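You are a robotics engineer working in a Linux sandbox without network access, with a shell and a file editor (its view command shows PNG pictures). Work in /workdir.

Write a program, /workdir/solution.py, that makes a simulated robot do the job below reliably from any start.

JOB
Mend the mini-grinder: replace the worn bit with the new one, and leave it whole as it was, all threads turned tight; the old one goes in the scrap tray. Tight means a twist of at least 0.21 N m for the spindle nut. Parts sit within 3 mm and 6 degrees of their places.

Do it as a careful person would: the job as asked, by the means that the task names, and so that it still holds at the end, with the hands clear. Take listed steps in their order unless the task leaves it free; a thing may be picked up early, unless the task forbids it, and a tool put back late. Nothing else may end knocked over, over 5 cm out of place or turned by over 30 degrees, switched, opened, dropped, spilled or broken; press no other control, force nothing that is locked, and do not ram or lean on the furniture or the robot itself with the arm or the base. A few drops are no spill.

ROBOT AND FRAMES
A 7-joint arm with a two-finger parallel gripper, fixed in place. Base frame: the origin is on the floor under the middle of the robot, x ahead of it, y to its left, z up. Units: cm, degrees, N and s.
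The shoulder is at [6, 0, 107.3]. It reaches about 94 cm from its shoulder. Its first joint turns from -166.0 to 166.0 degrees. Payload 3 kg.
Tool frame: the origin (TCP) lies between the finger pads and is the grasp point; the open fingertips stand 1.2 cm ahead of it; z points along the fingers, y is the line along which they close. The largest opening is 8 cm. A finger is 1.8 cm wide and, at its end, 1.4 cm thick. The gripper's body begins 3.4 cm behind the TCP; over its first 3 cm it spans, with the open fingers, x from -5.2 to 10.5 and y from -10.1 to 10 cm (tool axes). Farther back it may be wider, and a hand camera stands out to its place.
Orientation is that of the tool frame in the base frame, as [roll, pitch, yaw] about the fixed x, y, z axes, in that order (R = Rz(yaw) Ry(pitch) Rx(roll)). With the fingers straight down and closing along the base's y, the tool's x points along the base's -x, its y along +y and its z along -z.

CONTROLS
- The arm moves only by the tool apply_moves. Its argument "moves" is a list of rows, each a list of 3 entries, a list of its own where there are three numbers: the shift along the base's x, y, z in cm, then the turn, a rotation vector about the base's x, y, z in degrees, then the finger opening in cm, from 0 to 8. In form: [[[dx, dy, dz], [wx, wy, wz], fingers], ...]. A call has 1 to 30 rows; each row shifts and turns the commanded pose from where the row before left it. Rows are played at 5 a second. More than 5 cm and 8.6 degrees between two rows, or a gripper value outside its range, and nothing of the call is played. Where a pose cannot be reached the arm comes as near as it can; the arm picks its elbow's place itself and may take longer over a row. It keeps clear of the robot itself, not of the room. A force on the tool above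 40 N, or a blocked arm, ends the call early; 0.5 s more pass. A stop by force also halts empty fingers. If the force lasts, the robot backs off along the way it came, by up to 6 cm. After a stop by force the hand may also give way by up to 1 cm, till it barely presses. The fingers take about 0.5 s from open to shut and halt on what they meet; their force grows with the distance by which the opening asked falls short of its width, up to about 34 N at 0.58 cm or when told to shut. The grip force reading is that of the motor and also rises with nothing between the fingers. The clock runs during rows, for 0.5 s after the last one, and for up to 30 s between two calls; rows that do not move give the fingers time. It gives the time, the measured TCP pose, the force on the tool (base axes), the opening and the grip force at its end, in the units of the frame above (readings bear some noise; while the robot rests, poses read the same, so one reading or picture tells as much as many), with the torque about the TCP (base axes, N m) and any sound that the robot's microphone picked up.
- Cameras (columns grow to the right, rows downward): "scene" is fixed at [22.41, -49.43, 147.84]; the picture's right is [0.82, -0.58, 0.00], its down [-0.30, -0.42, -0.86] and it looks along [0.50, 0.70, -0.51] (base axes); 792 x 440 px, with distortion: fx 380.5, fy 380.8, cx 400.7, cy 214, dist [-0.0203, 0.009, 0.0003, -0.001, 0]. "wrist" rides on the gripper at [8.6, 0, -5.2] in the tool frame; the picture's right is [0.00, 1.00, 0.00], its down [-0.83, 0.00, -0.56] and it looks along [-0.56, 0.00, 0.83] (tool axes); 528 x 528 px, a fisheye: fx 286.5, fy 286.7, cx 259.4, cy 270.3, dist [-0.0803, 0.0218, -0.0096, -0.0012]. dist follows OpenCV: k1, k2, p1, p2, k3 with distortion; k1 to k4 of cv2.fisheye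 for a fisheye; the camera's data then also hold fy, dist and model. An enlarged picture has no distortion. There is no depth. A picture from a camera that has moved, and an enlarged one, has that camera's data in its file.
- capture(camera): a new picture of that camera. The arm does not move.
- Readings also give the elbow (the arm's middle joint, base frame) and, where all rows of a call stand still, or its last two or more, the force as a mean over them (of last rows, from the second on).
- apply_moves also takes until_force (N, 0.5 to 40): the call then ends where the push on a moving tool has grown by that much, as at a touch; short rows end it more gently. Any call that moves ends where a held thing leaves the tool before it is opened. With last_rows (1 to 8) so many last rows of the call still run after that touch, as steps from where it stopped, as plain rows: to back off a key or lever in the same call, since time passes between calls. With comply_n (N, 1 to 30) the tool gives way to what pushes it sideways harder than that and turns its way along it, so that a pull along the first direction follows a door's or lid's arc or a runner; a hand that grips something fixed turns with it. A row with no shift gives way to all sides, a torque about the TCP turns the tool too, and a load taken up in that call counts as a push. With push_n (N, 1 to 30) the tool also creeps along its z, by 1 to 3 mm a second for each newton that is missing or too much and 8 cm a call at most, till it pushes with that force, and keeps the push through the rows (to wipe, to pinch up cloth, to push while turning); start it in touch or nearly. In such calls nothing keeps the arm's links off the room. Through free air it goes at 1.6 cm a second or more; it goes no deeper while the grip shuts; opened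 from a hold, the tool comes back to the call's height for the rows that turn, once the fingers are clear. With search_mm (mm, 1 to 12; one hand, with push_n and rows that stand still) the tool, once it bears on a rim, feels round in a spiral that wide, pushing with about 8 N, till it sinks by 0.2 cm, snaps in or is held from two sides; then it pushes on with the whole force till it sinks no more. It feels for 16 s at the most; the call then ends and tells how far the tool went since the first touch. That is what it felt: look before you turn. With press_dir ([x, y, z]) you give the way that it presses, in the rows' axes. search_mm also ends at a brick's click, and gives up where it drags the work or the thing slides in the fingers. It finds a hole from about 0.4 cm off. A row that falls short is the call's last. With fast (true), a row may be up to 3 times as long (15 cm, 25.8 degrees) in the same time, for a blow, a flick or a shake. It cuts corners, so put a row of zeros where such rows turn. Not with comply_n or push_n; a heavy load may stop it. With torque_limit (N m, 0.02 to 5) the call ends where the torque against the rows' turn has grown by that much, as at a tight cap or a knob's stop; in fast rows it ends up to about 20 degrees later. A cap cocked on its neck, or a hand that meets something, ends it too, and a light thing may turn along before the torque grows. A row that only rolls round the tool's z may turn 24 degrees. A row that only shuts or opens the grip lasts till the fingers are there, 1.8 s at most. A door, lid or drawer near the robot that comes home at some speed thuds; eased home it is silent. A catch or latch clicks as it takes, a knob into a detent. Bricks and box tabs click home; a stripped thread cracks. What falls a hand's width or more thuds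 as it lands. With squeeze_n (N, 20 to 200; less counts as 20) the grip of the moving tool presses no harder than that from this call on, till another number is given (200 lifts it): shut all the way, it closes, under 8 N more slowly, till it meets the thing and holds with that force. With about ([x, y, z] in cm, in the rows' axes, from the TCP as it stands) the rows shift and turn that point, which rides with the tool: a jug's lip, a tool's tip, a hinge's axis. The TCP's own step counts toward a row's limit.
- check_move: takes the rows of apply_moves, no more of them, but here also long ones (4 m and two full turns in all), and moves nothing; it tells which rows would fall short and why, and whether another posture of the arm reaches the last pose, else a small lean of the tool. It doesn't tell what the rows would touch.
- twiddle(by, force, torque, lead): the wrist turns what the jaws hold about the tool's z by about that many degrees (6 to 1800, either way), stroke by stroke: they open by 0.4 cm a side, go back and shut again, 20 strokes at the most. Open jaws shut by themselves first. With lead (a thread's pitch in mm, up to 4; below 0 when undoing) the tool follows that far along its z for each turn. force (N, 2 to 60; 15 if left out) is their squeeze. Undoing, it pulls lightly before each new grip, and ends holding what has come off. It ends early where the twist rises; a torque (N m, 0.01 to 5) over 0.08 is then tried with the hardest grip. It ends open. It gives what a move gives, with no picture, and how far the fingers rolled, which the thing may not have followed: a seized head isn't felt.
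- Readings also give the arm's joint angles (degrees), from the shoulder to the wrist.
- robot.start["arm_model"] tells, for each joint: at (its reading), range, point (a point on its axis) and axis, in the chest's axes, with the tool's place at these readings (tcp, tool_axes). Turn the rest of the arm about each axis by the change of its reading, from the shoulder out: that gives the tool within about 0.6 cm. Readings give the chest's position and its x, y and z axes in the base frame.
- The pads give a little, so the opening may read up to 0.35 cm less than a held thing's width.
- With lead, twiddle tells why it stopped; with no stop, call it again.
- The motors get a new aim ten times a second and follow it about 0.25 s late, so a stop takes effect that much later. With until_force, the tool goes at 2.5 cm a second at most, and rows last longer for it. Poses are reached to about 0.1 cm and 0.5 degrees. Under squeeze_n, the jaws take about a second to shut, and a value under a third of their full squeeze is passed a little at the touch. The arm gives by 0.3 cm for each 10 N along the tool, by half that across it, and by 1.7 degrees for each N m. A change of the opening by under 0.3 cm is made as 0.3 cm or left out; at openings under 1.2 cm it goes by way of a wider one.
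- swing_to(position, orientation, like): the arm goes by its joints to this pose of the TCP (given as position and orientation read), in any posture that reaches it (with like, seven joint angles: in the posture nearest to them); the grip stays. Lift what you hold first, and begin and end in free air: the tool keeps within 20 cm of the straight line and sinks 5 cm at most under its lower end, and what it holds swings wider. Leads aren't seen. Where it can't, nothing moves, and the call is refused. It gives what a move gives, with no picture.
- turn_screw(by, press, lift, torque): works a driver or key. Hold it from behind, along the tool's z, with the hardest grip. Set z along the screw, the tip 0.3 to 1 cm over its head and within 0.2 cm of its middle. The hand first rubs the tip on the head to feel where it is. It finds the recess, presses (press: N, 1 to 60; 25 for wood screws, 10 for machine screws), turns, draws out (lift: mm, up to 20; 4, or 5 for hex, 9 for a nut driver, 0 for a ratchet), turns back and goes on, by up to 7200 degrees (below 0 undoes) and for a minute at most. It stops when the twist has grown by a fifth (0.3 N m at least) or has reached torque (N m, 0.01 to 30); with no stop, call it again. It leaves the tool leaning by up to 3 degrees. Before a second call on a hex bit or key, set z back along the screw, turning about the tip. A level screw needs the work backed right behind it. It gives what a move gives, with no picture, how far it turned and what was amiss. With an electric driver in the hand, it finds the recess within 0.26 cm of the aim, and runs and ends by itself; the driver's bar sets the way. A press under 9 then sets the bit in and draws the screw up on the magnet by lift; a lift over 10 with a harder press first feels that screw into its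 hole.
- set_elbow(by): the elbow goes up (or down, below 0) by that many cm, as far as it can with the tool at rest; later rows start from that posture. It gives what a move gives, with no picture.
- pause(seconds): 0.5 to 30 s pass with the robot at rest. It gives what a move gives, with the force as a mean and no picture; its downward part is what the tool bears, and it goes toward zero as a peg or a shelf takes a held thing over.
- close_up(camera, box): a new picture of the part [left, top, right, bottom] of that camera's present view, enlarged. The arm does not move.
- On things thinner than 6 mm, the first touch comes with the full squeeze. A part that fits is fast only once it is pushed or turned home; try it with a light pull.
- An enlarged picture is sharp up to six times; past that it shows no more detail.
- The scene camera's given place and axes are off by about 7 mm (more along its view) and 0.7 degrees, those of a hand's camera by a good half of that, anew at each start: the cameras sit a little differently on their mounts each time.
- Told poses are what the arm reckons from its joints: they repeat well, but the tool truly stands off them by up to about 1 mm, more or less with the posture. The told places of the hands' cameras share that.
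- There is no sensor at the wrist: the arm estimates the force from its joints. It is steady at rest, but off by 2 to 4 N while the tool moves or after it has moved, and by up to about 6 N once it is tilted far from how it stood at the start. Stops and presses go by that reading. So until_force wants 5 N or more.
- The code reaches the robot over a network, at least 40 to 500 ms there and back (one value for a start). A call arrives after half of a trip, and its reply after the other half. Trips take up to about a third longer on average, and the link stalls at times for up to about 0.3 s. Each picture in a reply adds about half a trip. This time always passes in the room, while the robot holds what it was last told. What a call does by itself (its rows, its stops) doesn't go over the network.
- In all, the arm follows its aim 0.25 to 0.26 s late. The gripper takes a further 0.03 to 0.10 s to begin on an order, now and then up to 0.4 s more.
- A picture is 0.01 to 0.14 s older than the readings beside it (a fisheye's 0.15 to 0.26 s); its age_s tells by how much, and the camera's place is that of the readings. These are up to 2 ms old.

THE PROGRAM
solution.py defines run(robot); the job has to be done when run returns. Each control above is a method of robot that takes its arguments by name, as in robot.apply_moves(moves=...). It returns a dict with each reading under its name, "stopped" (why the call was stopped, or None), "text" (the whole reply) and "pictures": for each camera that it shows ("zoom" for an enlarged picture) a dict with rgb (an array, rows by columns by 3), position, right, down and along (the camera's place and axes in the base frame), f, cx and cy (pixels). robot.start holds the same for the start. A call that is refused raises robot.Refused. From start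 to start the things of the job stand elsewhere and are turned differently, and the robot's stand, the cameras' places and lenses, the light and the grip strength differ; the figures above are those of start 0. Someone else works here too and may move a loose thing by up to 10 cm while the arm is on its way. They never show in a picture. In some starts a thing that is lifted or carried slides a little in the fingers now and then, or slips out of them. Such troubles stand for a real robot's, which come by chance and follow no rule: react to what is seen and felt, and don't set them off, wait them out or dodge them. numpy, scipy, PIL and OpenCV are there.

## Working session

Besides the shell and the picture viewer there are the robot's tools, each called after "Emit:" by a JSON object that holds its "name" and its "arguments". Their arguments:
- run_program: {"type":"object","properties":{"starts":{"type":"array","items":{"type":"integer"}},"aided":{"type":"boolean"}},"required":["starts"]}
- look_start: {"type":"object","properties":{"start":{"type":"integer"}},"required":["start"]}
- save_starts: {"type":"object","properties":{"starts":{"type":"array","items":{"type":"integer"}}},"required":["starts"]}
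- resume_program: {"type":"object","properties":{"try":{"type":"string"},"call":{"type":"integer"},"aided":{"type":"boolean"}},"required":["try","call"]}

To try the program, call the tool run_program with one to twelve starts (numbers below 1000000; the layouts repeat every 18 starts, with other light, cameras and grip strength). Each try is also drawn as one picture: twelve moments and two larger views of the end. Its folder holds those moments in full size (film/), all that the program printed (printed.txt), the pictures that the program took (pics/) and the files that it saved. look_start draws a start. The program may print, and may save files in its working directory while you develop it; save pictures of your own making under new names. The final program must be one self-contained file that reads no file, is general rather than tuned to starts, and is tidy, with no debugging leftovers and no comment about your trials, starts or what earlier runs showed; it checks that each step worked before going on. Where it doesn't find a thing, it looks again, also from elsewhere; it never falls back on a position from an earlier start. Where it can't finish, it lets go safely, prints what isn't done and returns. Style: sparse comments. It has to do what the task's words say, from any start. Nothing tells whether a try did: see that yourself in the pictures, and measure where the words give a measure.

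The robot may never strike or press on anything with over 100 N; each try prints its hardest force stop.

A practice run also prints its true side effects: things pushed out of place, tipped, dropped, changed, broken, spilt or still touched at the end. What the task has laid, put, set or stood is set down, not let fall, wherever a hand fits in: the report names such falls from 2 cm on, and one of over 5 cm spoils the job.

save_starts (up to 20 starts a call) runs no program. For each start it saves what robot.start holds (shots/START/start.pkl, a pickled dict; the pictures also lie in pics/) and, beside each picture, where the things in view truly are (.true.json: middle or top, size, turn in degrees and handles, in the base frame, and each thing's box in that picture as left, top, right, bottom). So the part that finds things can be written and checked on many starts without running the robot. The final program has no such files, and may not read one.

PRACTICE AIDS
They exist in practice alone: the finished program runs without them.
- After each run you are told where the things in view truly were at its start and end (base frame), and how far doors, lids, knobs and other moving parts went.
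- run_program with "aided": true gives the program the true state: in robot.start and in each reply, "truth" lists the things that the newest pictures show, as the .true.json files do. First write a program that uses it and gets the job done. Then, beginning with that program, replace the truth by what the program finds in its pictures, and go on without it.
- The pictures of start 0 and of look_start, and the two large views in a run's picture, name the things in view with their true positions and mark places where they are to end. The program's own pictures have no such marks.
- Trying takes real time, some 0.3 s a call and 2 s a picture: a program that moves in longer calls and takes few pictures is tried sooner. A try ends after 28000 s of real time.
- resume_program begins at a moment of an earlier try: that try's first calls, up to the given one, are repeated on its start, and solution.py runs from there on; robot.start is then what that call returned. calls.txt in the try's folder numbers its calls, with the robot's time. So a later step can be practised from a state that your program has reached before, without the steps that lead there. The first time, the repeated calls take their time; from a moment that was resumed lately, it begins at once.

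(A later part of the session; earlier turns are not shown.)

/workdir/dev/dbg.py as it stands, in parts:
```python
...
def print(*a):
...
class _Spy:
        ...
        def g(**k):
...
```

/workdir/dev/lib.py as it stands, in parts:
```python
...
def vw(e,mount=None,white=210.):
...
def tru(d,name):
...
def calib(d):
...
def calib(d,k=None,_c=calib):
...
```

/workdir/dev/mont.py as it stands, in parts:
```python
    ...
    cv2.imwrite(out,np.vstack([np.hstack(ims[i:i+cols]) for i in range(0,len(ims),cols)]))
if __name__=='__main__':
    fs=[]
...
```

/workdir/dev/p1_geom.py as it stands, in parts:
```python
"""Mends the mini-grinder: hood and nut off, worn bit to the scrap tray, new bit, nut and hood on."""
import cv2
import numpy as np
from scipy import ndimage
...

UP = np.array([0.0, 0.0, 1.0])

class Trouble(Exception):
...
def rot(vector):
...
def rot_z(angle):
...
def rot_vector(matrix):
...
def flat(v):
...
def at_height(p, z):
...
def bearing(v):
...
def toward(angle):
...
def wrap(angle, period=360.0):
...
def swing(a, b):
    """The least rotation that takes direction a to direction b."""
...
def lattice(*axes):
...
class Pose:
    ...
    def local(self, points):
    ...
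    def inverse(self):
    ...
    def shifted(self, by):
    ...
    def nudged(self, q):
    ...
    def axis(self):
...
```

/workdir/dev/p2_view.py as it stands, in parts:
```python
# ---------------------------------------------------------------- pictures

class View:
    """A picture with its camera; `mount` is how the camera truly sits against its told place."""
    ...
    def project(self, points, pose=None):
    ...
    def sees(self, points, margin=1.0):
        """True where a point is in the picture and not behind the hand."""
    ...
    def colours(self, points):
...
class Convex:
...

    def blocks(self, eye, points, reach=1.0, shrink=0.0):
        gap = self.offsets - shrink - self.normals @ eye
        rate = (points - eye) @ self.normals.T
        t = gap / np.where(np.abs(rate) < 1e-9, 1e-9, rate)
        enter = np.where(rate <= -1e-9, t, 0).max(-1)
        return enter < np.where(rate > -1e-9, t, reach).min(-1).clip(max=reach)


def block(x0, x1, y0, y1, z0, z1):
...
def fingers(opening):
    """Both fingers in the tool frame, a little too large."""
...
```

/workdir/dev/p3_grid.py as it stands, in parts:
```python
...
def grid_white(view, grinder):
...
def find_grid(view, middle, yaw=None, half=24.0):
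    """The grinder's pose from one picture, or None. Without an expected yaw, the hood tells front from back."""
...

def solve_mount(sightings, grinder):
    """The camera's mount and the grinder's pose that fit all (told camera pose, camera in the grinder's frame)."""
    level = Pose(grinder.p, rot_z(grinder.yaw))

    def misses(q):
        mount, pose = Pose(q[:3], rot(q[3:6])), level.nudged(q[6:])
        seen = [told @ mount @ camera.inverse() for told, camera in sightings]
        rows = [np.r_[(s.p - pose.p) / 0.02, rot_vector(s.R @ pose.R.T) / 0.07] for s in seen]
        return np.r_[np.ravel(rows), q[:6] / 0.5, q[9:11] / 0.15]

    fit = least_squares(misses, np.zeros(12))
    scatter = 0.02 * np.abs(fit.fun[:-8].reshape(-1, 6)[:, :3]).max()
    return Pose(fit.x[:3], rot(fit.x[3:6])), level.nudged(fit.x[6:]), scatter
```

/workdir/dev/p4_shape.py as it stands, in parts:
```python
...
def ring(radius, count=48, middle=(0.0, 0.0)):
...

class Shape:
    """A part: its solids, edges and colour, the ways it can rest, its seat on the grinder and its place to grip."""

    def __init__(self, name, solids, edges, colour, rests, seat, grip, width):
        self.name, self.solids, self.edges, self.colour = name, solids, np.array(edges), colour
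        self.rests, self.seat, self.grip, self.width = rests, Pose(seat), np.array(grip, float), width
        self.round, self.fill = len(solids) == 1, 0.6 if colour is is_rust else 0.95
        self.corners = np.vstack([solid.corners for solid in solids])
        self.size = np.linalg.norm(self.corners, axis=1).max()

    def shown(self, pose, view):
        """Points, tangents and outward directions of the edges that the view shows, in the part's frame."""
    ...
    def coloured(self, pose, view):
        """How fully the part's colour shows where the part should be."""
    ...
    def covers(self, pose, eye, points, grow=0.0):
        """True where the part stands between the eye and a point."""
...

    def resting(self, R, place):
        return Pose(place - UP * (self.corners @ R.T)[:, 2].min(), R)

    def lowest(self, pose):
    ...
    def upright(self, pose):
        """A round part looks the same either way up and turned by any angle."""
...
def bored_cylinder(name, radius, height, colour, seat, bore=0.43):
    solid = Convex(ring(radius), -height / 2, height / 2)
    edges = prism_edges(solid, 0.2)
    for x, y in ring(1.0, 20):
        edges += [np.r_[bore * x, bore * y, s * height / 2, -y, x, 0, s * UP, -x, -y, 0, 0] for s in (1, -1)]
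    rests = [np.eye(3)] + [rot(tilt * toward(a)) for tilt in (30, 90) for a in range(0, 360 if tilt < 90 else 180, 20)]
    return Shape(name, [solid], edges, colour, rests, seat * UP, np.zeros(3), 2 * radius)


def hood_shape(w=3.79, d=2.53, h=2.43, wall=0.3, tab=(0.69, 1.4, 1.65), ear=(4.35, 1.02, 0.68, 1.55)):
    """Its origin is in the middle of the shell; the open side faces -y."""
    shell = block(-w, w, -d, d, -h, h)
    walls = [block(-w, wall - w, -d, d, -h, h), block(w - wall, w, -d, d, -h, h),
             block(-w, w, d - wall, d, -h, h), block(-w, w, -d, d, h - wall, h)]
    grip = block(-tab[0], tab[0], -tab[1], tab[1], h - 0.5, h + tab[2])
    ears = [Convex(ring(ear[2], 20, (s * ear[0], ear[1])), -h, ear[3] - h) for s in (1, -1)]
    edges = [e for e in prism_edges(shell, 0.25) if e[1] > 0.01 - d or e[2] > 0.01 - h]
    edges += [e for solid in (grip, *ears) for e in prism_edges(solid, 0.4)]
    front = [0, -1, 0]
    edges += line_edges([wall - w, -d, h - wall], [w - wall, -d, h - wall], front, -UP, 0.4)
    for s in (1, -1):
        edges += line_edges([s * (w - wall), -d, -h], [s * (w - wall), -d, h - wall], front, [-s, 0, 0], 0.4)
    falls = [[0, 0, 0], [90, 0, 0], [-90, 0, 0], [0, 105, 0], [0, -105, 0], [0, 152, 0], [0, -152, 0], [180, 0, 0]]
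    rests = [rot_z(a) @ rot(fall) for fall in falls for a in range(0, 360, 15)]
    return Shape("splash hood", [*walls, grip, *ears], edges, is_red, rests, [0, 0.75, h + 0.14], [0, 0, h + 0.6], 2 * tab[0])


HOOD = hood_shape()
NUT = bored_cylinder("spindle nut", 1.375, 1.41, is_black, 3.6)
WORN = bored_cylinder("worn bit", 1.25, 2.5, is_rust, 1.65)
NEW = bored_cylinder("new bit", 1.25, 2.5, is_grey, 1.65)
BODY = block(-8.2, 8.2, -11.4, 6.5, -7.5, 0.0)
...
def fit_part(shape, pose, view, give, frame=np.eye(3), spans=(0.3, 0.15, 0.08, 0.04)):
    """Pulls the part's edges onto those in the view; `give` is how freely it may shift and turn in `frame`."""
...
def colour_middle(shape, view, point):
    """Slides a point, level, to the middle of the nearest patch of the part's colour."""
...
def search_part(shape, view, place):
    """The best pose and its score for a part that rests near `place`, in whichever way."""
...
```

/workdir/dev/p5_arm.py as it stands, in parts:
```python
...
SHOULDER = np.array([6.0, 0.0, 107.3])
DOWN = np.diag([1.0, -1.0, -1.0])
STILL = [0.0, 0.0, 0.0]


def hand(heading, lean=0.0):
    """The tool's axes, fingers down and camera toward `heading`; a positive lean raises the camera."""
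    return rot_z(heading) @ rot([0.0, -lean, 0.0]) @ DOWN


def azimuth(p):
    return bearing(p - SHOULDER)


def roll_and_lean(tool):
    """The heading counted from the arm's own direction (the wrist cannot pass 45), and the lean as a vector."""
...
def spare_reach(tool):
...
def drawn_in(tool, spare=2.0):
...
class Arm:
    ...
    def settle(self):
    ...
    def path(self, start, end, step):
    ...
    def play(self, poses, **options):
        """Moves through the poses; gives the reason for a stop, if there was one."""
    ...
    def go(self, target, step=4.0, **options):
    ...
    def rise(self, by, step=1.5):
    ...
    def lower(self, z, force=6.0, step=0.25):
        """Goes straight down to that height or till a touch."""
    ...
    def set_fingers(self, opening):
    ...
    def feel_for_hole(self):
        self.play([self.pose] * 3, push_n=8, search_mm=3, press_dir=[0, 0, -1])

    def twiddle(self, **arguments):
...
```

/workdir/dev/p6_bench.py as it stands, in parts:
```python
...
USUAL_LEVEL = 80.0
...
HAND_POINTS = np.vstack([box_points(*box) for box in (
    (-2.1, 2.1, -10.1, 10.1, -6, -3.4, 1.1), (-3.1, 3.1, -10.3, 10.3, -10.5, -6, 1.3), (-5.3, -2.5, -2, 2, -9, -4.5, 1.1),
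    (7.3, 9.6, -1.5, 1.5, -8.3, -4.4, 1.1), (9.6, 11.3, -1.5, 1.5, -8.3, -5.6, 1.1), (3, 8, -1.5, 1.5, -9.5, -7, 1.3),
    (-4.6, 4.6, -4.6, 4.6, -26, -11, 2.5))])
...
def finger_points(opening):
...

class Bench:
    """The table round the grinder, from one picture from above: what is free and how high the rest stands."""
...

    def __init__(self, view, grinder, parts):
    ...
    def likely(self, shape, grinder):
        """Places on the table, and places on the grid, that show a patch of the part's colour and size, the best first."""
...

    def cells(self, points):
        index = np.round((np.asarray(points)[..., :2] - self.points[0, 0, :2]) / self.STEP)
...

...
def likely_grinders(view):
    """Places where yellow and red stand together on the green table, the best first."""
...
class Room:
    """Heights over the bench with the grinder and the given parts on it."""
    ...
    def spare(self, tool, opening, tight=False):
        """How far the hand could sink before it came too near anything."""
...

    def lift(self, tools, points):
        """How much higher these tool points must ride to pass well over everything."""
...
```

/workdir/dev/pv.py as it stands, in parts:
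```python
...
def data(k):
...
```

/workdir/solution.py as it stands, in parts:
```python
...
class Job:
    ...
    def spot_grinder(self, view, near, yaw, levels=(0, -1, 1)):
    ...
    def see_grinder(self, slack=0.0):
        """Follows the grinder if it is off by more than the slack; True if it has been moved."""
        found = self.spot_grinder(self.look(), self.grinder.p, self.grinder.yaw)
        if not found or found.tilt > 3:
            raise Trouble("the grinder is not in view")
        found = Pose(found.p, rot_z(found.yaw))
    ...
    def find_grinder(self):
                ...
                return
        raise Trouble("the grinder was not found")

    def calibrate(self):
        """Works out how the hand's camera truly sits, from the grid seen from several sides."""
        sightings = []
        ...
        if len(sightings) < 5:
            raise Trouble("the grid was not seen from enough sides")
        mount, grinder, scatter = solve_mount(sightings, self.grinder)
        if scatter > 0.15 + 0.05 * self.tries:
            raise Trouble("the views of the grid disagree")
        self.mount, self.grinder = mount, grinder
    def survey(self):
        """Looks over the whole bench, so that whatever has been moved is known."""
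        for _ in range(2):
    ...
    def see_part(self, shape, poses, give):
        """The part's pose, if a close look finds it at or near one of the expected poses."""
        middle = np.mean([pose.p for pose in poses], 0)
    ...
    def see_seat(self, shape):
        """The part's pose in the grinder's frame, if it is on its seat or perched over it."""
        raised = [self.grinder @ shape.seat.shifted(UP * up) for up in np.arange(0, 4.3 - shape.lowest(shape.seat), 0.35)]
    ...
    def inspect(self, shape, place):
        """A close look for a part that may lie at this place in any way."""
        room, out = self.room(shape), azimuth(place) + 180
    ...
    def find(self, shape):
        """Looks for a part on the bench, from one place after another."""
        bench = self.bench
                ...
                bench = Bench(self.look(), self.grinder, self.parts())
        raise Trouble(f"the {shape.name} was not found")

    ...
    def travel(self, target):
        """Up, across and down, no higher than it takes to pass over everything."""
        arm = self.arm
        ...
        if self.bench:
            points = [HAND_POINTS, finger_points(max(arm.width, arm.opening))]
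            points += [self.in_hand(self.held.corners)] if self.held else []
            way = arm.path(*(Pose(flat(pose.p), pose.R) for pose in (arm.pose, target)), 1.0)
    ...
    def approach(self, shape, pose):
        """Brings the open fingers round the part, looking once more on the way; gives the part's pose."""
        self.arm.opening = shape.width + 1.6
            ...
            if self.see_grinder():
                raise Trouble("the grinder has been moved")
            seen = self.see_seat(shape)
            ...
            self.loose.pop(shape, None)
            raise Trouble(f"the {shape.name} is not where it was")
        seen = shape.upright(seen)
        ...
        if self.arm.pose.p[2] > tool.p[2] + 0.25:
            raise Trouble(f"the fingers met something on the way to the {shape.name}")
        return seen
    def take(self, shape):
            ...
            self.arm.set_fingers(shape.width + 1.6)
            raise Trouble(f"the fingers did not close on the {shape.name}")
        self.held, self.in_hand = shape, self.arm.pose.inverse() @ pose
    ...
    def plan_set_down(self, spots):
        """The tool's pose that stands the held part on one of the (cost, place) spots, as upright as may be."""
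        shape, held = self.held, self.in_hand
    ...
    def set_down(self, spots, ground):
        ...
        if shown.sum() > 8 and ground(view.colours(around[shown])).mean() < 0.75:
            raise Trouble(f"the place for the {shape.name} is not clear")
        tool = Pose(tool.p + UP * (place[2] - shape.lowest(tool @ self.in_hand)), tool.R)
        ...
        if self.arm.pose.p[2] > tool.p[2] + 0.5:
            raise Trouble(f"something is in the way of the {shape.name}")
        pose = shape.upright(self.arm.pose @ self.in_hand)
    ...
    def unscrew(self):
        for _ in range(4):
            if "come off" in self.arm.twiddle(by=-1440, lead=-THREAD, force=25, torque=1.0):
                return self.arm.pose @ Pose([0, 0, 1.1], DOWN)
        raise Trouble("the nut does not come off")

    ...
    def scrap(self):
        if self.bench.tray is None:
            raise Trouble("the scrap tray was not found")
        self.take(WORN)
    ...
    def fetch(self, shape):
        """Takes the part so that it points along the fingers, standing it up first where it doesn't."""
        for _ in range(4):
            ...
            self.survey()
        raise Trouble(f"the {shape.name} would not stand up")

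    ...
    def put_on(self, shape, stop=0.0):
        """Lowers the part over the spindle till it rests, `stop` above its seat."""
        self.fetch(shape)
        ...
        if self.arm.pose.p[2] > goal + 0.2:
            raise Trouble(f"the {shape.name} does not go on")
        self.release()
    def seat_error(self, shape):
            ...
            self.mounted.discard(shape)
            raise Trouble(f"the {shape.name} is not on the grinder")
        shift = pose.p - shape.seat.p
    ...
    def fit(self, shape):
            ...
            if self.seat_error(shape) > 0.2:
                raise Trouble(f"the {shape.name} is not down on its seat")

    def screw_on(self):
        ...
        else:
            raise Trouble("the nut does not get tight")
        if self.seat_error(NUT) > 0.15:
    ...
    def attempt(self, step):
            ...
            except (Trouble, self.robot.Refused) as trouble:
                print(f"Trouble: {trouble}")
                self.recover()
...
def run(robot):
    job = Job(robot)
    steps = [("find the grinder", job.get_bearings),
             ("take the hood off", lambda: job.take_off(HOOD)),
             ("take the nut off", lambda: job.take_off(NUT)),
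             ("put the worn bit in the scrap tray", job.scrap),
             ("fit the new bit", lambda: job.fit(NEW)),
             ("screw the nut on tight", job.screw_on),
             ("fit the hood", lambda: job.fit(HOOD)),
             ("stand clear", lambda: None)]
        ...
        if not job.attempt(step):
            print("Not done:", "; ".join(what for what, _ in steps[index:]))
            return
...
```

```bash
cd /workdir/dev; python3 - <<'E'
s=open('p1_geom.py').read()
s=s.replace('import cv2\n','from collections import namedtuple\n\nimport cv2\n').replace("UP = np.array([0.0, 0.0, 1.0])","X, Y, UP = np.eye(3)")
open('p1_geom.py','w').write(s)

s=open('p2_view.py').read()
s=s.replace('''    def blocks(self, eye, points''','''    def holds(self, points, grow=0.0):
        return (points @ self.normals.T < self.offsets + grow).all(-1)

    def blocks(self, eye, points''')
open('p2_view.py','w').write(s)

s=open('p4_shape.py').read()
s=s.replace('''class Shape:
    """A part: its solids, edges and colour, the ways it can rest, its seat on the grinder and its place to grip."""

    def __init__(self, name, solids, edges, colour, rests, seat, grip, width):''','''# The fingers close on the point along `across`; None means anywhere square to the part's axis.
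Grip = namedtuple("Grip", "point across width cost")


class Shape:
    """A part: its solids, edges and colour, the ways it can rest, its seat on the grinder and its grips."""

    def __init__(self, name, solids, edges, colour, rests, seat, grips):''')
s=s.replace("self.rests, self.seat, self.grip, self.width = rests, Pose(seat), np.array(grip, float), width","self.rests, self.seat, self.grips = rests, Pose(seat), grips")
s=s.replace("    return Shape(name, [solid], edges, colour, rests, seat * UP, np.zeros(3), 2 * radius)",
"    grips = [Grip(np.zeros(3), None, 2 * radius, 0), Grip(np.zeros(3), UP, height, 70)]\n    return Shape(name, [solid], edges, colour, rests, seat * UP, grips)")
s=s.replace("    grip = block(-tab[0]","    handle = block(-tab[0]").replace("for solid in (grip, *ears)","for solid in (handle, *ears)")
old=s[s.index("    falls = [["):s.index("HOOD = hood_shape()")]
new='''    falls = [a * X for a in (0, 90, 124, 180, -90)] + [a * Y for a in (111, 152, -111, -152)]
    rests = [rot_z(a) @ rot(fall) for fall in falls for a in range(0, 360, 15)]
    grips = [Grip((h + up) * UP, across, width, cost + up) for up in (0.6, 1.15)
             for across, width, cost in ((X, 2 * tab[0], 0), (Y, 2 * tab[1], 5))]
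    grips += [Grip(np.array([s * (w - wall / 2), 0, z]), Y, 2 * d, 15) for s in (1, -1) for z in (-1.2, 0.8)]
    return Shape("splash hood", [*walls, handle, *ears], edges, is_red, rests, [0, 0.75, h + 0.06], grips)


'''
s=s.replace(old,new)
s=s.replace('''    def resting(self, R, place):''','''    def touches(self, pose, points):
        points = pose.local(points)
        return any(solid.holds(points, 0.1).any() for solid in self.solids)

    def resting(self, R, place):''')
open('p4_shape.py','w').write(s)

s=open('p5_arm.py').read()
s=s.replace('''def hand(heading, lean=0.0):
    """The tool's axes, fingers down and camera toward `heading`; a positive lean raises the camera."""
    return rot_z(heading) @ rot([0.0, -lean, 0.0]) @ DOWN
''','''def hand(heading, lean=0.0, side=0.0):
    """The tool's axes, fingers down and camera toward `heading`; a positive lean raises the camera."""
    return Rotation.from_euler("ZYX", np.transpose([heading, -lean, side]), degrees=True).as_matrix() @ DOWN


def pitch_in_hand(shape, axis):
    """The lean at which a part stands upright, from its axis in the tool frame."""
    pitch = np.degrees(np.arctan2(axis[..., 0], -axis[..., 2])) * (np.abs(axis[..., 1]) < 0.7)
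    return wrap(pitch, 180) if shape.round else pitch
''').replace("STILL = [0.0, 0.0, 0.0]\n","LEANS = np.arange(-30.0, 51.0, 5.0)\n")
open('p5_arm.py','w').write(s)
E
cat > p7_job.py <<'E'
# ---------------------------------------------------------------- the job

THREAD = 1.25
TIGHT = 0.35


class Job:
    def __init__(self, robot):
        self.robot, self.arm = robot, Arm(robot)
        self.mount, self.white = None, 210.0
        self.grinder = self.bench = self.lens = self.camera = None
        self.mounted, self.loose = {WORN, NUT, HOOD}, {}
        self.held = self.in_hand = self.grip = None
        self.tries = 0

    @property
    def front(self):
        return self.grinder.yaw - 90

    def parts(self, but=None):
        poses = {**{shape: self.grinder @ shape.seat for shape in self.mounted}, **self.loose}
        return {shape: pose for shape, pose in poses.items() if shape not in (but, self.held)}

    def forget(self, shape):
        self.mounted.discard(shape)
        self.loose.pop(shape, None)

    def room(self, but=None):
        return Room(self.bench, self.grinder, self.parts(but))

    # ------------------------------------------------------------ looking

    def view(self, picture):
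        return View(picture, self.mount, self.arm.pose, self.arm.width, self.white)

    def look(self):
        self.arm.settle()
        self.lens = self.view(self.robot.capture(camera="wrist")["pictures"]["wrist"])
        self.camera = self.arm.pose.inverse() @ self.lens.pose
        return self.lens

    def look_closely(self, point, radius):
        self.arm.settle()
        camera = self.arm.pose @ self.camera
        half = np.clip(radius * self.lens.f[0] / np.linalg.norm(point - camera.p), 44, 160)
        middle = np.clip(self.lens.project(point, camera), half, self.lens.size - 1 - half)
        box = [int(v) for v in (*(middle - half), *(middle + half))]
        return self.view(self.robot.close_up(camera="wrist", box=box)["pictures"]["zoom"])

    def see_grinder(self, slack=0.0):
        """Follows the grinder if it is off by more than the slack; True if it has been moved."""
        found = spot_grinder(self.look(), self.grinder.p, self.grinder.yaw)
        if not found:
            raise Trouble("the grinder is not in view")
        found = Pose(found.p, rot_z(found.yaw))
        shift = np.linalg.norm(found(BODY.corners) - self.grinder(BODY.corners), axis=1).max()
        if shift > slack:
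            self.grinder = found
        return shift > 1.5

    def overview(self, place, aside=0.0, back=7.0):
        out = azimuth(place)
        self.arm.opening = 0.0 if self.held else 8.0
        height = 15.0 if self.held else 24.5
        self.travel(drawn_in(Pose(place + rot_z(out) @ [-back, aside, height], hand(out + 180))))

    def find_grinder(self):
        self.grinder = self.bench = self.mount = None
        places = likely_grinders(View(self.robot.capture(camera="scene")["pictures"]["scene"]))
        sweep = sorted(range(-90, 91, 30), key=lambda a: abs(a - azimuth(self.arm.pose.p)))
        for place in places + [at_height(SHOULDER, USUAL_LEVEL) + 65 * toward(a) for a in sweep]:
            self.overview(place)
            found = spot_grinder(self.look(), place, None, (0, 1.5, -1.5, 3, -3, 4.5, -4.5))
            if found:
                self.grinder, self.white = found, self.white * grid_white(self.lens, found)
                return
        raise Trouble("the grinder was not found")

    def calibrate(self):
        """Works out how the hand's camera truly sits, from the grid seen from several sides."""
        sightings = []
        for turn, lean, height in ((0, 0, 16), (0, 20, 13), (-65, 0, 12), (0, -20, 14), (65, 0, 12), (0, 0, 10)):
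            self.travel(drawn_in(Pose(self.grinder([0, -2, height]), hand(self.front + turn, lean))))
            found = spot_grinder(self.look(), self.grinder.p, self.grinder.yaw)
            if found:
                sightings.append((self.lens.told, found.inverse() @ self.lens.pose))
        if len(sightings) < (5 if self.tries < 2 else 4):
            raise Trouble("the grid was not seen from enough sides")
        mount, grinder, scatter = solve_mount(sightings, self.grinder)
        if scatter > 0.15 + 0.04 * self.tries:
            raise Trouble("the views of the grid disagree")
        self.mount, self.grinder = mount, grinder

    def survey(self):
        """Looks over the whole bench, so that whatever has been moved is known."""
        for _ in range(2):
            self.overview(self.grinder.p, aside=(0, 0, 5, -5)[self.tries % 4])
            if not self.see_grinder(slack=0.7):
                break
        self.bench = Bench(self.lens, self.grinder, self.parts())

    def get_bearings(self):
        self.find_grinder()
        self.survey()
        self.calibrate()

    def see_part(self, shape, poses, give=(0.5, 0.5, 0.5, 5, 5, 5)):
        """The part's pose, if a close look finds it at or near one of the expected poses."""
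        middle = np.mean([pose.p for pose in poses], 0)
        view = self.look_closely(middle, 1.15 * shape.size + 1.0 + np.linalg.norm(poses[0].p - middle))
        fits = [fit_part(shape, pose, view, give, pose.R) for pose in poses]
        pose, score = max(((p, s * shape.coloured(p, view)) for p, s in fits), key=lambda fit: fit[1])
        self.log("see", shape, pose, score, view)
        return pose if score > 0.45 - 0.02 * self.tries else None

    def see_seat(self, shape):
        """The part's pose in the grinder's frame, if it is on its seat or perched over it."""
        raised = [self.grinder @ shape.seat.shifted(UP * up) for up in np.arange(0, 4.3 - shape.lowest(shape.seat), 0.35)]
        pose = self.see_part(shape, raised, [0.05, 0.05, 0.3, 2, 2, 2] if shape.round else [0.3, 0.3, 0.3, 5, 5, 5])
        return pose and self.grinder.inverse() @ pose

    def see_held(self):
        """Follows the part as it slides in the fingers."""
        tool = self.arm.pose
        slid = [self.in_hand.nudged(np.array([x, 0, z, 0, turn, 0]))
                for x, z, turn in lattice((0, -0.5, 0.5), (0, -0.3, 0.4, 0.8), (0, -15, 15))]
        pose = self.see_part(self.held, [tool @ p for p in slid])
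        if pose:
            self.in_hand = tool.inverse() @ pose
        if not self.holding():
            raise Trouble(f"the {self.held.name} has slipped out")

    def holding(self):
        return self.arm.width > self.grip.width - 0.6

    def inspect(self, shape, place):
        """A close look for a part that may lie at this place in any way."""
        room, out = self.room(shape), azimuth(place) + 180
        for turn in (0, 45, -45, 90, -90, 130, -130):
            tool = drawn_in(Pose(place + 13 * UP, hand(out + turn)))
            tool = tool.shifted(UP * max(0.0, 1.0 - room.spare(tool, 8.0)))
            eye = self.grinder.local((tool @ self.camera).p)
            if not BODY.blocks(eye, self.grinder.local(place + 0.3 * UP), shrink=-0.1):
                break
        self.arm.opening = 8.0
        self.travel(tool)
        middle = colour_middle(shape, self.look(), place + 0.6 * shape.size * UP)
        view = self.look_closely(middle, shape.size + 2.0)
        pose, score = search_part(shape, view, at_height(middle, place[2]))
        self.log("search", shape, pose, score, view)
        return pose if score > 0.55 - 0.03 * self.tries and -0.6 < shape.lowest(pose) - place[2] < 2.0 else None

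    def find(self, shape):
        """Looks for a part on the bench, from one place after another."""
        bench = self.bench
        others = [pose.p for other, pose in self.loose.items() if other.round]
        for aside, back in ((18, 5), (-18, 5), (0, -8), (0, 22), (None, None)):
            on_table, on_grid = ([p for p in places if all(np.linalg.norm(p - o) > 2.5 for o in others)]
                                 for places in bench.likely(shape, self.grinder))
            for place in on_table[:1] + on_grid[:1] + on_table[1:3]:
                pose = self.inspect(shape, place)
                if pose:
                    return pose
            if aside is not None:
                self.overview(self.grinder.p, aside, back)
                bench = Bench(self.look(), self.grinder, self.parts())
        raise Trouble(f"the {shape.name} was not found")

    def locate(self, shape):
        if shape not in self.parts():
            pose = self.find(shape)
            if np.linalg.norm((self.grinder.local(pose.p) - shape.seat.p)[:2]) < 0.5 and pose.tilt < 10:
                self.mounted.add(shape)
            else:
                self.loose[shape] = pose
        return self.parts()[shape]

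    # ------------------------------------------------------------ handling

    def travel(self, target):
        """Up, across and down, no higher than it takes to pass over everything."""
        arm = self.arm
        z = target.p[2]
        if self.bench:
            points = [HAND_POINTS, finger_points(max(arm.width, arm.opening))]
            points += [self.in_hand(self.held.corners)] if self.held else []
            way = arm.path(*(Pose(flat(pose.p), pose.R) for pose in (arm.pose, target)), 1.0)
            z = self.room().lift(way, np.vstack(points))
        step = 3.0 if self.held else 4.5
        if arm.pose.p[2] < z - 0.2:
            arm.go(Pose(at_height(arm.pose.p, z), arm.pose.R), step)
        if target.p[2] < z - 0.2:
            arm.go(Pose(at_height(target.p, z), target.R), step)
            arm.go(target, 1.5, until_force=12)
        else:
            arm.go(target, step)

    def plan_grip(self, shape, pose):
        """The tool's pose, the opening and the grip that take the part as upright and as squarely as there is room for."""
        if shape.round:
            base = bearing(pose.axis) if pose.tilt > 6 else self.front
        else:
            base = bearing(pose.R[:, np.abs(pose.R[2, :2]).argmin()])
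        heading, lean, side = lattice(base + np.arange(0, 360, 6), LEANS, (0, -8, 8, -16, 16)).T
        axes = hand(heading, lean, side)
        pitch = pitch_in_hand(shape, pose.axis @ axes)
        effort = 0.2 * np.abs(pitch) + 10 * (np.abs(pitch) > 6) + np.abs(pitch - pitch.clip(LEANS[0], LEANS[-1]))
        effort += 0.02 * (np.abs(wrap(heading - self.front)) + np.abs(lean))
        options = []
        for grip in shape.grips:
            cosine = np.abs(axes[:, :, 1] @ (pose.axis if grip.across is None else pose.R @ grip.across)).clip(max=1)
            skew = np.degrees(np.arcsin(cosine) if grip.across is None else np.arccos(cosine))
            options += [(effort[i] + grip.cost + 1.2 * skew[i] + 10 * depth + 8 * tight, i, grip, skew[i], depth, tight)
                        for i in np.flatnonzero(skew < 33) for depth in (0.9, 1.25, 1.55) for tight in (False, True)]
        room = self.room(shape)
        for _, i, grip, skew, depth, tight in sorted(options, key=lambda option: option[0]):
            tool, opening = Pose(pose(grip.point) - depth * axes[i, :, 2], axes[i]), grip.width + 1.6 + 0.03 * skew
            if room.allows(tool, opening, tight) and not shape.touches(pose, tool(hand_points(opening))):
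                return tool, opening, grip
        self.loose.pop(shape, None)
        raise Trouble(f"there is no room to take the {shape.name}")

    def approach(self, shape, pose):
        """Brings the open fingers round the part, looking once more on the way; gives the part's pose."""
        tool, self.arm.opening, _ = self.plan_grip(shape, pose)
        self.travel(tool.shifted(4.0 * UP))
        if shape in self.mounted:
            if self.see_grinder():
                raise Trouble("the grinder has been moved")
            seen = self.see_seat(shape)
            seen = seen and self.grinder @ (Pose(seen.p * UP) if shape.round else seen)
        else:
            seen = self.see_part(shape, [pose])
        if not seen:
            self.forget(shape)
            raise Trouble(f"the {shape.name} is not where it was")
        seen = shape.upright(seen)
        tool, self.arm.opening, self.grip = self.plan_grip(shape, seen)
        if np.linalg.norm(rot_vector(tool.R @ self.arm.pose.R.T)) > 12:
            self.travel(tool.shifted(4.0 * UP))
        self.arm.go(tool.shifted(3.0 * UP))
        self.arm.lower(tool.p[2], force=8, step=0.5)
        if self.arm.pose.p[2] > tool.p[2] + 0.25:
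            raise Trouble(f"the fingers met something on the way to the {shape.name}")
        return seen

    def take(self, shape):
        if self.held is shape:
            return
        pose = self.approach(shape, self.locate(shape))
        if shape is NUT and shape in self.mounted:
            pose = self.unscrew()
        opening = self.arm.opening
        self.arm.set_fingers(0)
        if abs(self.arm.width - self.grip.width) > 0.35:
            self.arm.set_fingers(opening)
            raise Trouble(f"the fingers did not close on the {shape.name}")
        self.held, self.in_hand = shape, squared(self.arm.pose.inverse() @ pose, self.grip)
        lift = 5.0 if shape in self.mounted else 2.0
        self.forget(shape)
        self.arm.go(self.arm.pose.shifted(UP * lift), 0.7)
        self.see_held()

    def release(self):
        self.held = None
        self.arm.set_fingers(self.arm.width + 1.4)

    def plan_set_down(self, spots):
        """The tool's pose that stands the held part on one of the (cost, place) spots, as upright as may be."""
        shape, held = self.held, self.in_hand
        pitch = pitch_in_hand(shape, held.axis)
        options = []
        for heading, lean in lattice(self.front + np.arange(0, 360, 15), [pitch.clip(LEANS[0], LEANS[-1]), *LEANS]):
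            if abs(lean - pitch) < max(26, abs(pitch) - 20):
                R = hand(heading, lean)
                offset = (shape.resting(R @ held.R, np.zeros(3)) @ held.inverse()).p
                cost = 0.4 * abs(lean - pitch) + 0.015 * abs(wrap(heading - self.front))
                options += [(cost + extra + 8 * tight, place + offset, R, tight) for extra, place in spots for tight in (False, True)]
        room = self.room()
        for _, p, R, tight in sorted(options, key=lambda option: option[0]):
            if room.allows(Pose(p, R), self.arm.width + 1.4, tight):
                return Pose(p, R)
        raise Trouble(f"there is no room to set the {shape.name} down")

    def set_down(self, spots, ground):
        shape, tool = self.held, self.plan_set_down(spots)
        place = at_height((tool @ self.in_hand).p, spots[0][1][2])
        self.travel(tool.shifted(3.5 * UP))
        self.see_held()
        view, around = self.look(), place + np.c_[ring(shape.size + 1.0), np.zeros(48)]
        shown = view.sees(around) & ~shape.covers(self.arm.pose @ self.in_hand, view.pose.p, around, 0.4)
        if shown.sum() > 8 and ground(view.colours(around[shown])).mean() < 0.75 - 0.15 * self.tries:
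            raise Trouble(f"the place for the {shape.name} is not clear")
        tool = tool.shifted(UP * (place[2] - shape.lowest(tool @ self.in_hand)))
        self.arm.go(tool.shifted(0.8 * UP), 1.0, until_force=8)
        self.arm.lower(tool.p[2] - 0.5)
        if self.arm.pose.p[2] > tool.p[2] + 0.5 + 0.2 * self.tries:
            raise Trouble(f"something is in the way of the {shape.name}")
        pose = shape.upright(self.arm.pose @ self.in_hand)
        self.release()
        if pose.tilt < 30:
            self.loose[shape] = shape.resting(swing(pose.axis, UP) @ pose.R, at_height(pose.p, place[2]))
        self.arm.rise(3.0)

    def park(self):
        """Sets the held part on a free place on the table nearby, out of the way of the other parts."""
        bench, size = self.bench, self.held.size
        clear = bench.depth(bench.free & (self.room().exact < bench.level + 0.1))[::7, ::7]
        places = bench.points[::7, ::7][clear > size + 2]

        def distance(point):
            return np.linalg.norm((places - point)[:, :2], axis=1)

        cost = 0.2 * distance(self.arm.pose.p) - clear[clear > size + 2].clip(max=max(size + 3.5, 8))
        cost += 0.5 * (distance(SHOULDER) - 70).clip(min=0)
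        for other, pose in self.loose.items():
            cost += 0.6 * (10 + max(size, other.size) - distance(pose.p)).clip(min=0)
        self.set_down([(cost[i], places[i]) for i in np.argsort(cost)[:60]], is_table)

    # ------------------------------------------------------------ the steps

    def unscrew(self):
        for _ in range(4):
            if "come off" in self.arm.twiddle(by=-1440, lead=-THREAD, force=25, torque=1.0):
                return self.arm.pose @ Pose([0, 0, 1.1], DOWN)
        raise Trouble("the nut does not come off")

    def take_off(self, shape):
        if self.held is shape or shape.lowest(self.locate(shape)) > self.bench.level + 1.5:
            self.take(shape)
            self.park()

    def scrap(self):
        if self.bench.tray is None:
            raise Trouble("the scrap tray was not found")
        if WORN in self.loose and self.bench.in_tray(WORN):
            return
        self.take(WORN)
        self.set_down([(0.0, self.bench.points[self.bench.tray].mean(0) + Bench.FLOOR * UP)], is_blue)
        self.survey()
        if not self.bench.in_tray(WORN):
            raise Trouble("the worn bit is not in the tray")

    def fetch(self, shape):
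        """Takes the part so that it points along the fingers, standing it up first where it doesn't."""
        fresh_grip = self.held is shape and self.tries > 1
        for _ in range(5):
            self.take(shape)
            if not fresh_grip and self.grip is shape.grips[0] and shape.upright(Pose(UP, DOWN) @ self.in_hand).tilt < 10:
                return
            fresh_grip = False
            self.park()
            self.survey()
        raise Trouble(f"the {shape.name} would not stand up")

    def seating_pose(self):
        seat = self.grinder @ self.held.seat
        if self.held.round:
            R = hand(self.front) @ self.in_hand.R
            seat = Pose(seat.p, swing(self.held.upright(Pose(UP, R)).axis, UP) @ R)
        return seat @ self.in_hand.inverse()

    def put_on(self, shape, stop=0.0):
        """Lowers the part over the spindle till it rests, `stop` above its seat."""
        self.fetch(shape)
        hover = UP * (5.0 - shape.lowest(shape.seat))
        self.travel(self.seating_pose().shifted(hover))
        for _ in range(3):
            if self.see_grinder():
                raise Trouble("the grinder has been moved")
            self.see_held()
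            tool = self.seating_pose()
            error = np.linalg.norm(tool.p + hover - self.arm.pose.p)
            self.arm.go(tool.shifted(hover))
            if error < 0.12:
                break
        goal = tool.p[2] + stop
        self.arm.lower(goal - 0.4)
        self.log("lowered", shape, self.arm.pose.p[2] - goal)
        if self.holding() and self.arm.pose.p[2] > goal + 0.2:
            self.arm.feel_for_hole()
            self.arm.lower(goal - 0.4)
            self.log("felt", shape, self.arm.pose.p[2] - goal)
        if self.holding() and self.arm.pose.p[2] > goal + 0.2:
            raise Trouble(f"the {shape.name} does not go on")
        self.mounted.add(shape)
        self.release()

    def seat_error(self, shape):
        """How high the part stands over its seat; infinite if it is not square on it."""
        grip = shape.grips[0]
        self.arm.opening = grip.width + 2.5
        self.travel(Pose(self.grinder(shape.seat(grip.point) + 5.0 * UP), hand(self.front)))
        self.see_grinder()
        pose = self.see_seat(shape)
        if not pose:
            self.forget(shape)
            raise Trouble(f"the {shape.name} is not on the grinder")
        shift = pose.p - shape.seat.p
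        self.log("seat", shape, shift, pose.tilt)
        square = np.linalg.norm(shift[:2]) < 0.3 and pose.tilt < 4 and (shape.round or abs(pose.yaw) < 4)
        return shift[2] if square else np.inf

    def is_on(self, shape, within):
        if self.held is not shape:
            self.locate(shape)
        return shape in self.mounted and self.seat_error(shape) < within

    def fit(self, shape):
        if not self.is_on(shape, 0.22):
            self.put_on(shape)
            if not self.is_on(shape, 0.22):
                raise Trouble(f"the {shape.name} is not down on its seat")

    def screw_on(self):
        if not self.is_on(NUT, 0.95):
            self.put_on(NUT, stop=0.7)
        for _ in range(5):
            self.approach(NUT, self.grinder @ NUT.seat)
            if "torque" in self.arm.twiddle(by=1440, lead=THREAD, force=20, torque=TIGHT):
                break
        else:
            raise Trouble("the nut does not get tight")
        if not self.is_on(NUT, 0.2):
            self.take(NUT)
            raise Trouble("the nut stuck above the bit")

    def recover(self):
        if self.held and not self.holding():
            self.held = None
        self.arm.opening = 0.0 if self.held else min(8.0, max(self.arm.width, 3.0))
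        self.arm.rise(5.0)

    def attempt(self, step):
        for self.tries in range(7):
            try:
                if self.mount:
                    self.survey()
                step()
                return True
            except (Trouble, self.robot.Refused) as trouble:
                print(f"Trouble: {trouble}")
                self.recover()
        return False

    def let_go(self):
        if self.held and not self.attempt(lambda: self.held and self.park()):
            self.arm.lower(self.bench.level, step=1.0)
            self.release()
            self.arm.rise(10.0)

    def log(self, *_):
        pass


def run(robot):
    job = Job(robot)
    steps = [("find the grinder", job.get_bearings),
             ("find the new bit", lambda: job.locate(NEW)),
             ("take the hood off", lambda: job.take_off(HOOD)),
             ("take the nut off", lambda: job.take_off(NUT)),
             ("put the worn bit in the scrap tray", job.scrap),
             ("fit the new bit", lambda: job.fit(NEW)),
             ("screw the nut on tight", job.screw_on),
             ("fit the hood", lambda: job.fit(HOOD)),
             ("see that the worn bit is still in the tray", job.scrap)]
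    for index, (_, step) in enumerate(steps):
        if not job.attempt(step):
            job.let_go()
            print("Not done:", "; ".join(what for what, _ in steps[index:]))
            return
    print("Done.")
E
python3 - <<'E'
s=open('p3_grid.py').read()
s=s.replace('''def solve_mount(''','''def spot_grinder(view, near, yaw, levels=(0, -1, 1)):
    for level in levels:
        found = find_grid(view, near + level * UP, yaw)
        if found and found.tilt < 3:
            return found
    return None


def solve_mount(''')
open('p3_grid.py','w').write(s)
s=open('p5_arm.py').read()
s=s.replace('''def azimuth(p):''','''def squared(held, grip):
    """A part's pose in the tool frame once the fingers have centred it and turned it square to their pads."""
    across = held.axis if grip.across is None else held.R @ grip.across
    R = swing(across, across * ([1, 0, 1] if grip.across is None else Y)) @ held.R
    return Pose(held(grip.point) * [1, 0, 1] - R @ grip.point, R)


def azimuth(p):''')
s=s.replace("        self.play([self.pose] * 3, push_n=8","        self.play([self.pose] * 3, push_n=8")
open('p5_arm.py','w').write(s)
s=open('p6_bench.py').read()
s=s.replace('''class Bench:''','''def hand_points(opening):
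    return np.vstack([HAND_POINTS, finger_points(opening)])


class Bench:''')
s=s.replace('''    def lift(self, tools''','''    def allows(self, tool, opening, tight):
        return spare_reach(tool) > 0.7 and self.spare(tool, opening, tight) > 0 and 85 < roll_and_lean(tool)[0] < 368

    def lift(self, tools''')
s=s.replace('''    def cells(self, points):''','''    def in_tray(self, shape):
        if self.tray is None:
            return False
        colour = self.view.colours(self.points[self.tray] + (self.FLOOR + shape.size) * UP)
        return shape.colour(colour).sum() * self.STEP ** 2 > 1.5

    def cells(self, points):''')
open('p6_bench.py','w').write(s)
s=open('p7_job.py').read()
s=s.replace('''            points = [HAND_POINTS, finger_points(max(arm.width, arm.opening))]
''','''            points = [hand_points(max(arm.width, arm.opening))]
''')
open('p7_job.py','w').write(s)
E
cat > t9.py <<'E'
from lib import *
import time
class R: start=None
def desc(tool): return 'roll %d lean %d side %d reach %.1f'%(roll_and_lean(tool)[0],np.degrees(np.arcsin(tool.R[2,0])),np.degrees(np.arcsin(tool.R[2,1])),spare_reach(tool))
def trial(j,S,p):
    t=time.time()
    try:
        j.held=None; tool,op,g=j.plan_grip(S,p); m=desc(tool)+' g%d depth %.2f'%([x is g for x in S.grips].index(True),np.linalg.norm(tool.p-p(g.point)))
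        j.held=S; j.in_hand=squared(tool.inverse()@p,g); j.arm.pose=tool; j.arm.width=g.width
        j.set_down=lambda spots,g: j.__dict__.update(T=j.plan_set_down(spots))
        j.park(); T=j.T; m+=' | park %s %s tilt %d'%(j.grinder.local(T.p).round(),desc(T),S.upright(T@j.in_hand).tilt)
    except Trouble as e: m=str(e)
    return m+' %.1fs'%(time.time()-t)
def job(k):
    d=data(k); X_,H,white=calib(d,k); v=vw(d['log'][0],X_,white)
    R.start=d['start']; j=Job(R); j.grinder=H
    j.bench=Bench(v,H,j.parts()); j.mounted=set(); return j,d,X_,white
if __name__=='__main__':
  for k in range(18,36):
    j,d,X_,white=job(k); B=tru(d,'new bit')
    v=vw(d['log'][10],X_,white); p,_=search_part(NEW,v,at_height(B['centre'],j.bench.level))
    print(k,trial(j,NEW,p))
  j,d,X_,white=job(18)
  for f in HOOD.rests[::24]:
    print(rot_vector(f).round(),trial(j,HOOD,HOOD.resting(rot_z(20)@f,at_height([55,27],j.bench.level))))
  for gap in (1.9,4):
    for a in (0,25,45,90): print(gap,a,trial(j,NEW,NEW.resting(j.grinder.R@rot(90*toward(a)),j.grinder([0,-11.4-gap,-7.5]))))
E
python3 t9.py
```

```text
18 roll 161 lean 0 side 0 reach 9.2 g0 depth 0.90 | park [17. -4. -5.] roll 233 lean 0 side 0 reach 21.5 tilt 0 0.1s
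19 roll 208 lean 0 side 0 reach 17.3 g0 depth 0.90 | park [20. -8. -5.] roll 215 lean 0 side 0 reach 28.4 tilt 0 0.1s
20 roll 199 lean 0 side 0 reach 27.9 g0 depth 0.90 | park [34. -5. -6.] roll 211 lean 0 side 0 reach 24.5 tilt 0 0.1s
21 roll 203 lean 0 side 0 reach 15.5 g0 depth 0.90 | park [ 13. -18.  -5.] roll 198 lean 0 side 0 reach 24.1 tilt 0 0.1s
22 roll 213 lean -30 side 0 reach 16.7 g0 depth 0.90 | park [19. -3. -6.] roll 147 lean 50 side 0 reach 2.0 tilt 10 0.1s
23 roll 224 lean 0 side 0 reach 12.6 g0 depth 0.90 | park [ 28. -12.  -5.] roll 204 lean 0 side 0 reach 9.9 tilt 0 0.1s
24 roll 175 lean 45 side 0 reach 4.0 g0 depth 1.25 | park [ 26. -21.  -5.] roll 253 lean -29 side 0 reach 15.8 tilt 14 0.1s
25 roll 155 lean 0 side 0 reach 7.7 g0 depth 0.90 | park [29. -1. -5.] roll 195 lean 0 side 0 reach 12.3 tilt 0 0.1s
26 roll 179 lean -5 side 0 reach 13.2 g0 depth 0.90 | park [31. -1. -5.] roll 220 lean -5 side 0 reach 11.9 tilt 0 0.1s
27 roll 208 lean 0 side 0 reach 4.4 g0 depth 0.90 | park [ 13. -17.  -5.] roll 206 lean 0 side 0 reach 19.4 tilt 0 0.1s
28 roll 269 lean 0 side 0 reach 1.8 g0 depth 0.90 | park [ 27. -29.  -6.] roll 240 lean 0 side 0 reach 10.0 tilt 0 0.1s
29 roll 198 lean -29 side 0 reach 18.8 g0 depth 0.90 | park [ 19. -15.  -6.] roll 116 lean 50 side 0 reach 4.9 tilt 10 0.1s
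30 roll 255 lean 0 side 0 reach 7.0 g0 depth 0.90 | park [ 20. -14.  -5.] roll 210 lean 0 side 0 reach 21.2 tilt 0 0.1s
31 roll 236 lean 0 side 0 reach 11.3 g0 depth 0.90 | park [  7. -21.  -5.] roll 229 lean 0 side 0 reach 15.2 tilt 0 0.1s
32 roll 345 lean 14 side -7 reach 0.7 g0 depth 0.90 | park [ 31. -17.  -5.] roll 227 lean 15 side 0 reach 3.4 tilt 0 0.4s
33 roll 90 lean 0 side 0 reach 1.1 g0 depth 0.90 | park [21. -3. -5.] roll 194 lean 0 side 0 reach 11.2 tilt 0 0.1s
34 roll 326 lean 14 side 15 reach 8.0 g0 depth 0.90 | park [22.  4. -5.] roll 164 lean -3 side 0 reach 17.0 tilt 0 0.1s
35 roll 247 lean 0 side 0 reach 8.2 g0 depth 0.90 | park [  7. -21.  -5.] roll 247 lean 0 side 0 reach 17.0 tilt 0 0.1s
[0. 0. 0.] roll 261 lean 0 side 0 reach 24.2 g0 depth 0.90 | park [17. -4. -1.] roll 173 lean 0 side 0 reach 22.3 tilt 0 0.2s
[90.  0.  0.] roll 85 lean 50 side 0 reach 21.4 g2 depth 0.90 | park [17. -4. -0.] roll 173 lean -29 side 0 reach 29.5 tilt 10 0.1s
[124.   0.   0.] roll 85 lean 45 side 0 reach 21.9 g2 depth 1.25 | park [17. -2. -1.] roll 173 lean -29 side 0 reach 27.7 tilt 49 0.1s
[180.   0.   0.] roll 171 lean 49 side 0 reach 1.1 g4 depth 0.90 | park [17. -5.  2.] roll 173 lean -29 side 0 reach 31.3 tilt 99 0.2s
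[-90.   0.   0.] roll 257 lean 14 side 0 reach 21.5 g2 depth 0.90 | park [17. -2. -1.] roll 173 lean -29 side 0 reach 27.6 tilt 45 0.4s
[  0. 111.   0.] roll 171 lean 49 side 0 reach 1.1 g3 depth 0.90 | park [17. -2.  1.] roll 173 lean -29 side 0 reach 28.8 tilt 31 0.1s
[  0. 152.   0.] roll 171 lean 49 side 0 reach 2.3 g6 depth 0.90 | park [17. -7.  2.] roll 172 lean -29 side 0 reach 32.9 tilt 72 0.1s
[  -0. -111.   -0.] roll 351 lean 49 side 0 reach 33.4 g4 depth 0.90 | park [17. -8. -1.] roll 172 lean -29 side 0 reach 33.3 tilt 31 0.1s
[  -0. -152.   -0.] roll 170 lean -29 side 0 reach 34.4 g4 depth 0.90 | park [18. -6.  2.] roll 173 lean 49 side 0 reach 5.5 tilt 72 0.1s
1.9 0 roll 332 lean 50 side 0 reach 32.1 g0 depth 0.90 | park [-10. -20.  -5.] roll 140 lean -29 side 0 reach 30.1 tilt 10 0.1s
1.9 25 roll 354 lean 50 side 5 reach 32.2 g0 depth 1.55 | park [ -3. -19.  -5.] roll 147 lean -29 side 0 reach 34.0 tilt 10 0.1s
1.9 45 roll 345 lean 49 side -5 reach 31.6 g0 depth 1.25 | park [-10. -20.  -5.] roll 140 lean -29 side 0 reach 30.3 tilt 6 0.3s
1.9 90 roll 333 lean 30 side 0 reach 31.4 g1 depth 0.90 | park [-10. -19.  -5.] roll 140 lean 0 side 0 reach 24.8 tilt 89 0.4s
4 0 roll 331 lean 50 side 0 reach 33.6 g0 depth 0.90 | park [ -3. -18.  -5.] roll 147 lean -29 side 0 reach 33.6 tilt 10 0.1s
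4 25 roll 357 lean 50 side 0 reach 32.5 g0 depth 0.90 | park [ -3. -18.  -5.] roll 147 lean -29 side 0 reach 33.6 tilt 10 0.1s
4 45 roll 359 lean 50 side 0 reach 32.4 g0 depth 0.90 | park [ -3. -18.  -5.] roll 147 lean -29 side 0 reach 33.6 tilt 10 0.1s
4 90 roll 152 lean -25 side 0 reach 32.5 g1 depth 0.90 | park [-10. -19.  -5.] roll 140 lean 0 side 0 reach 24.8 tilt 89 0.3s
```

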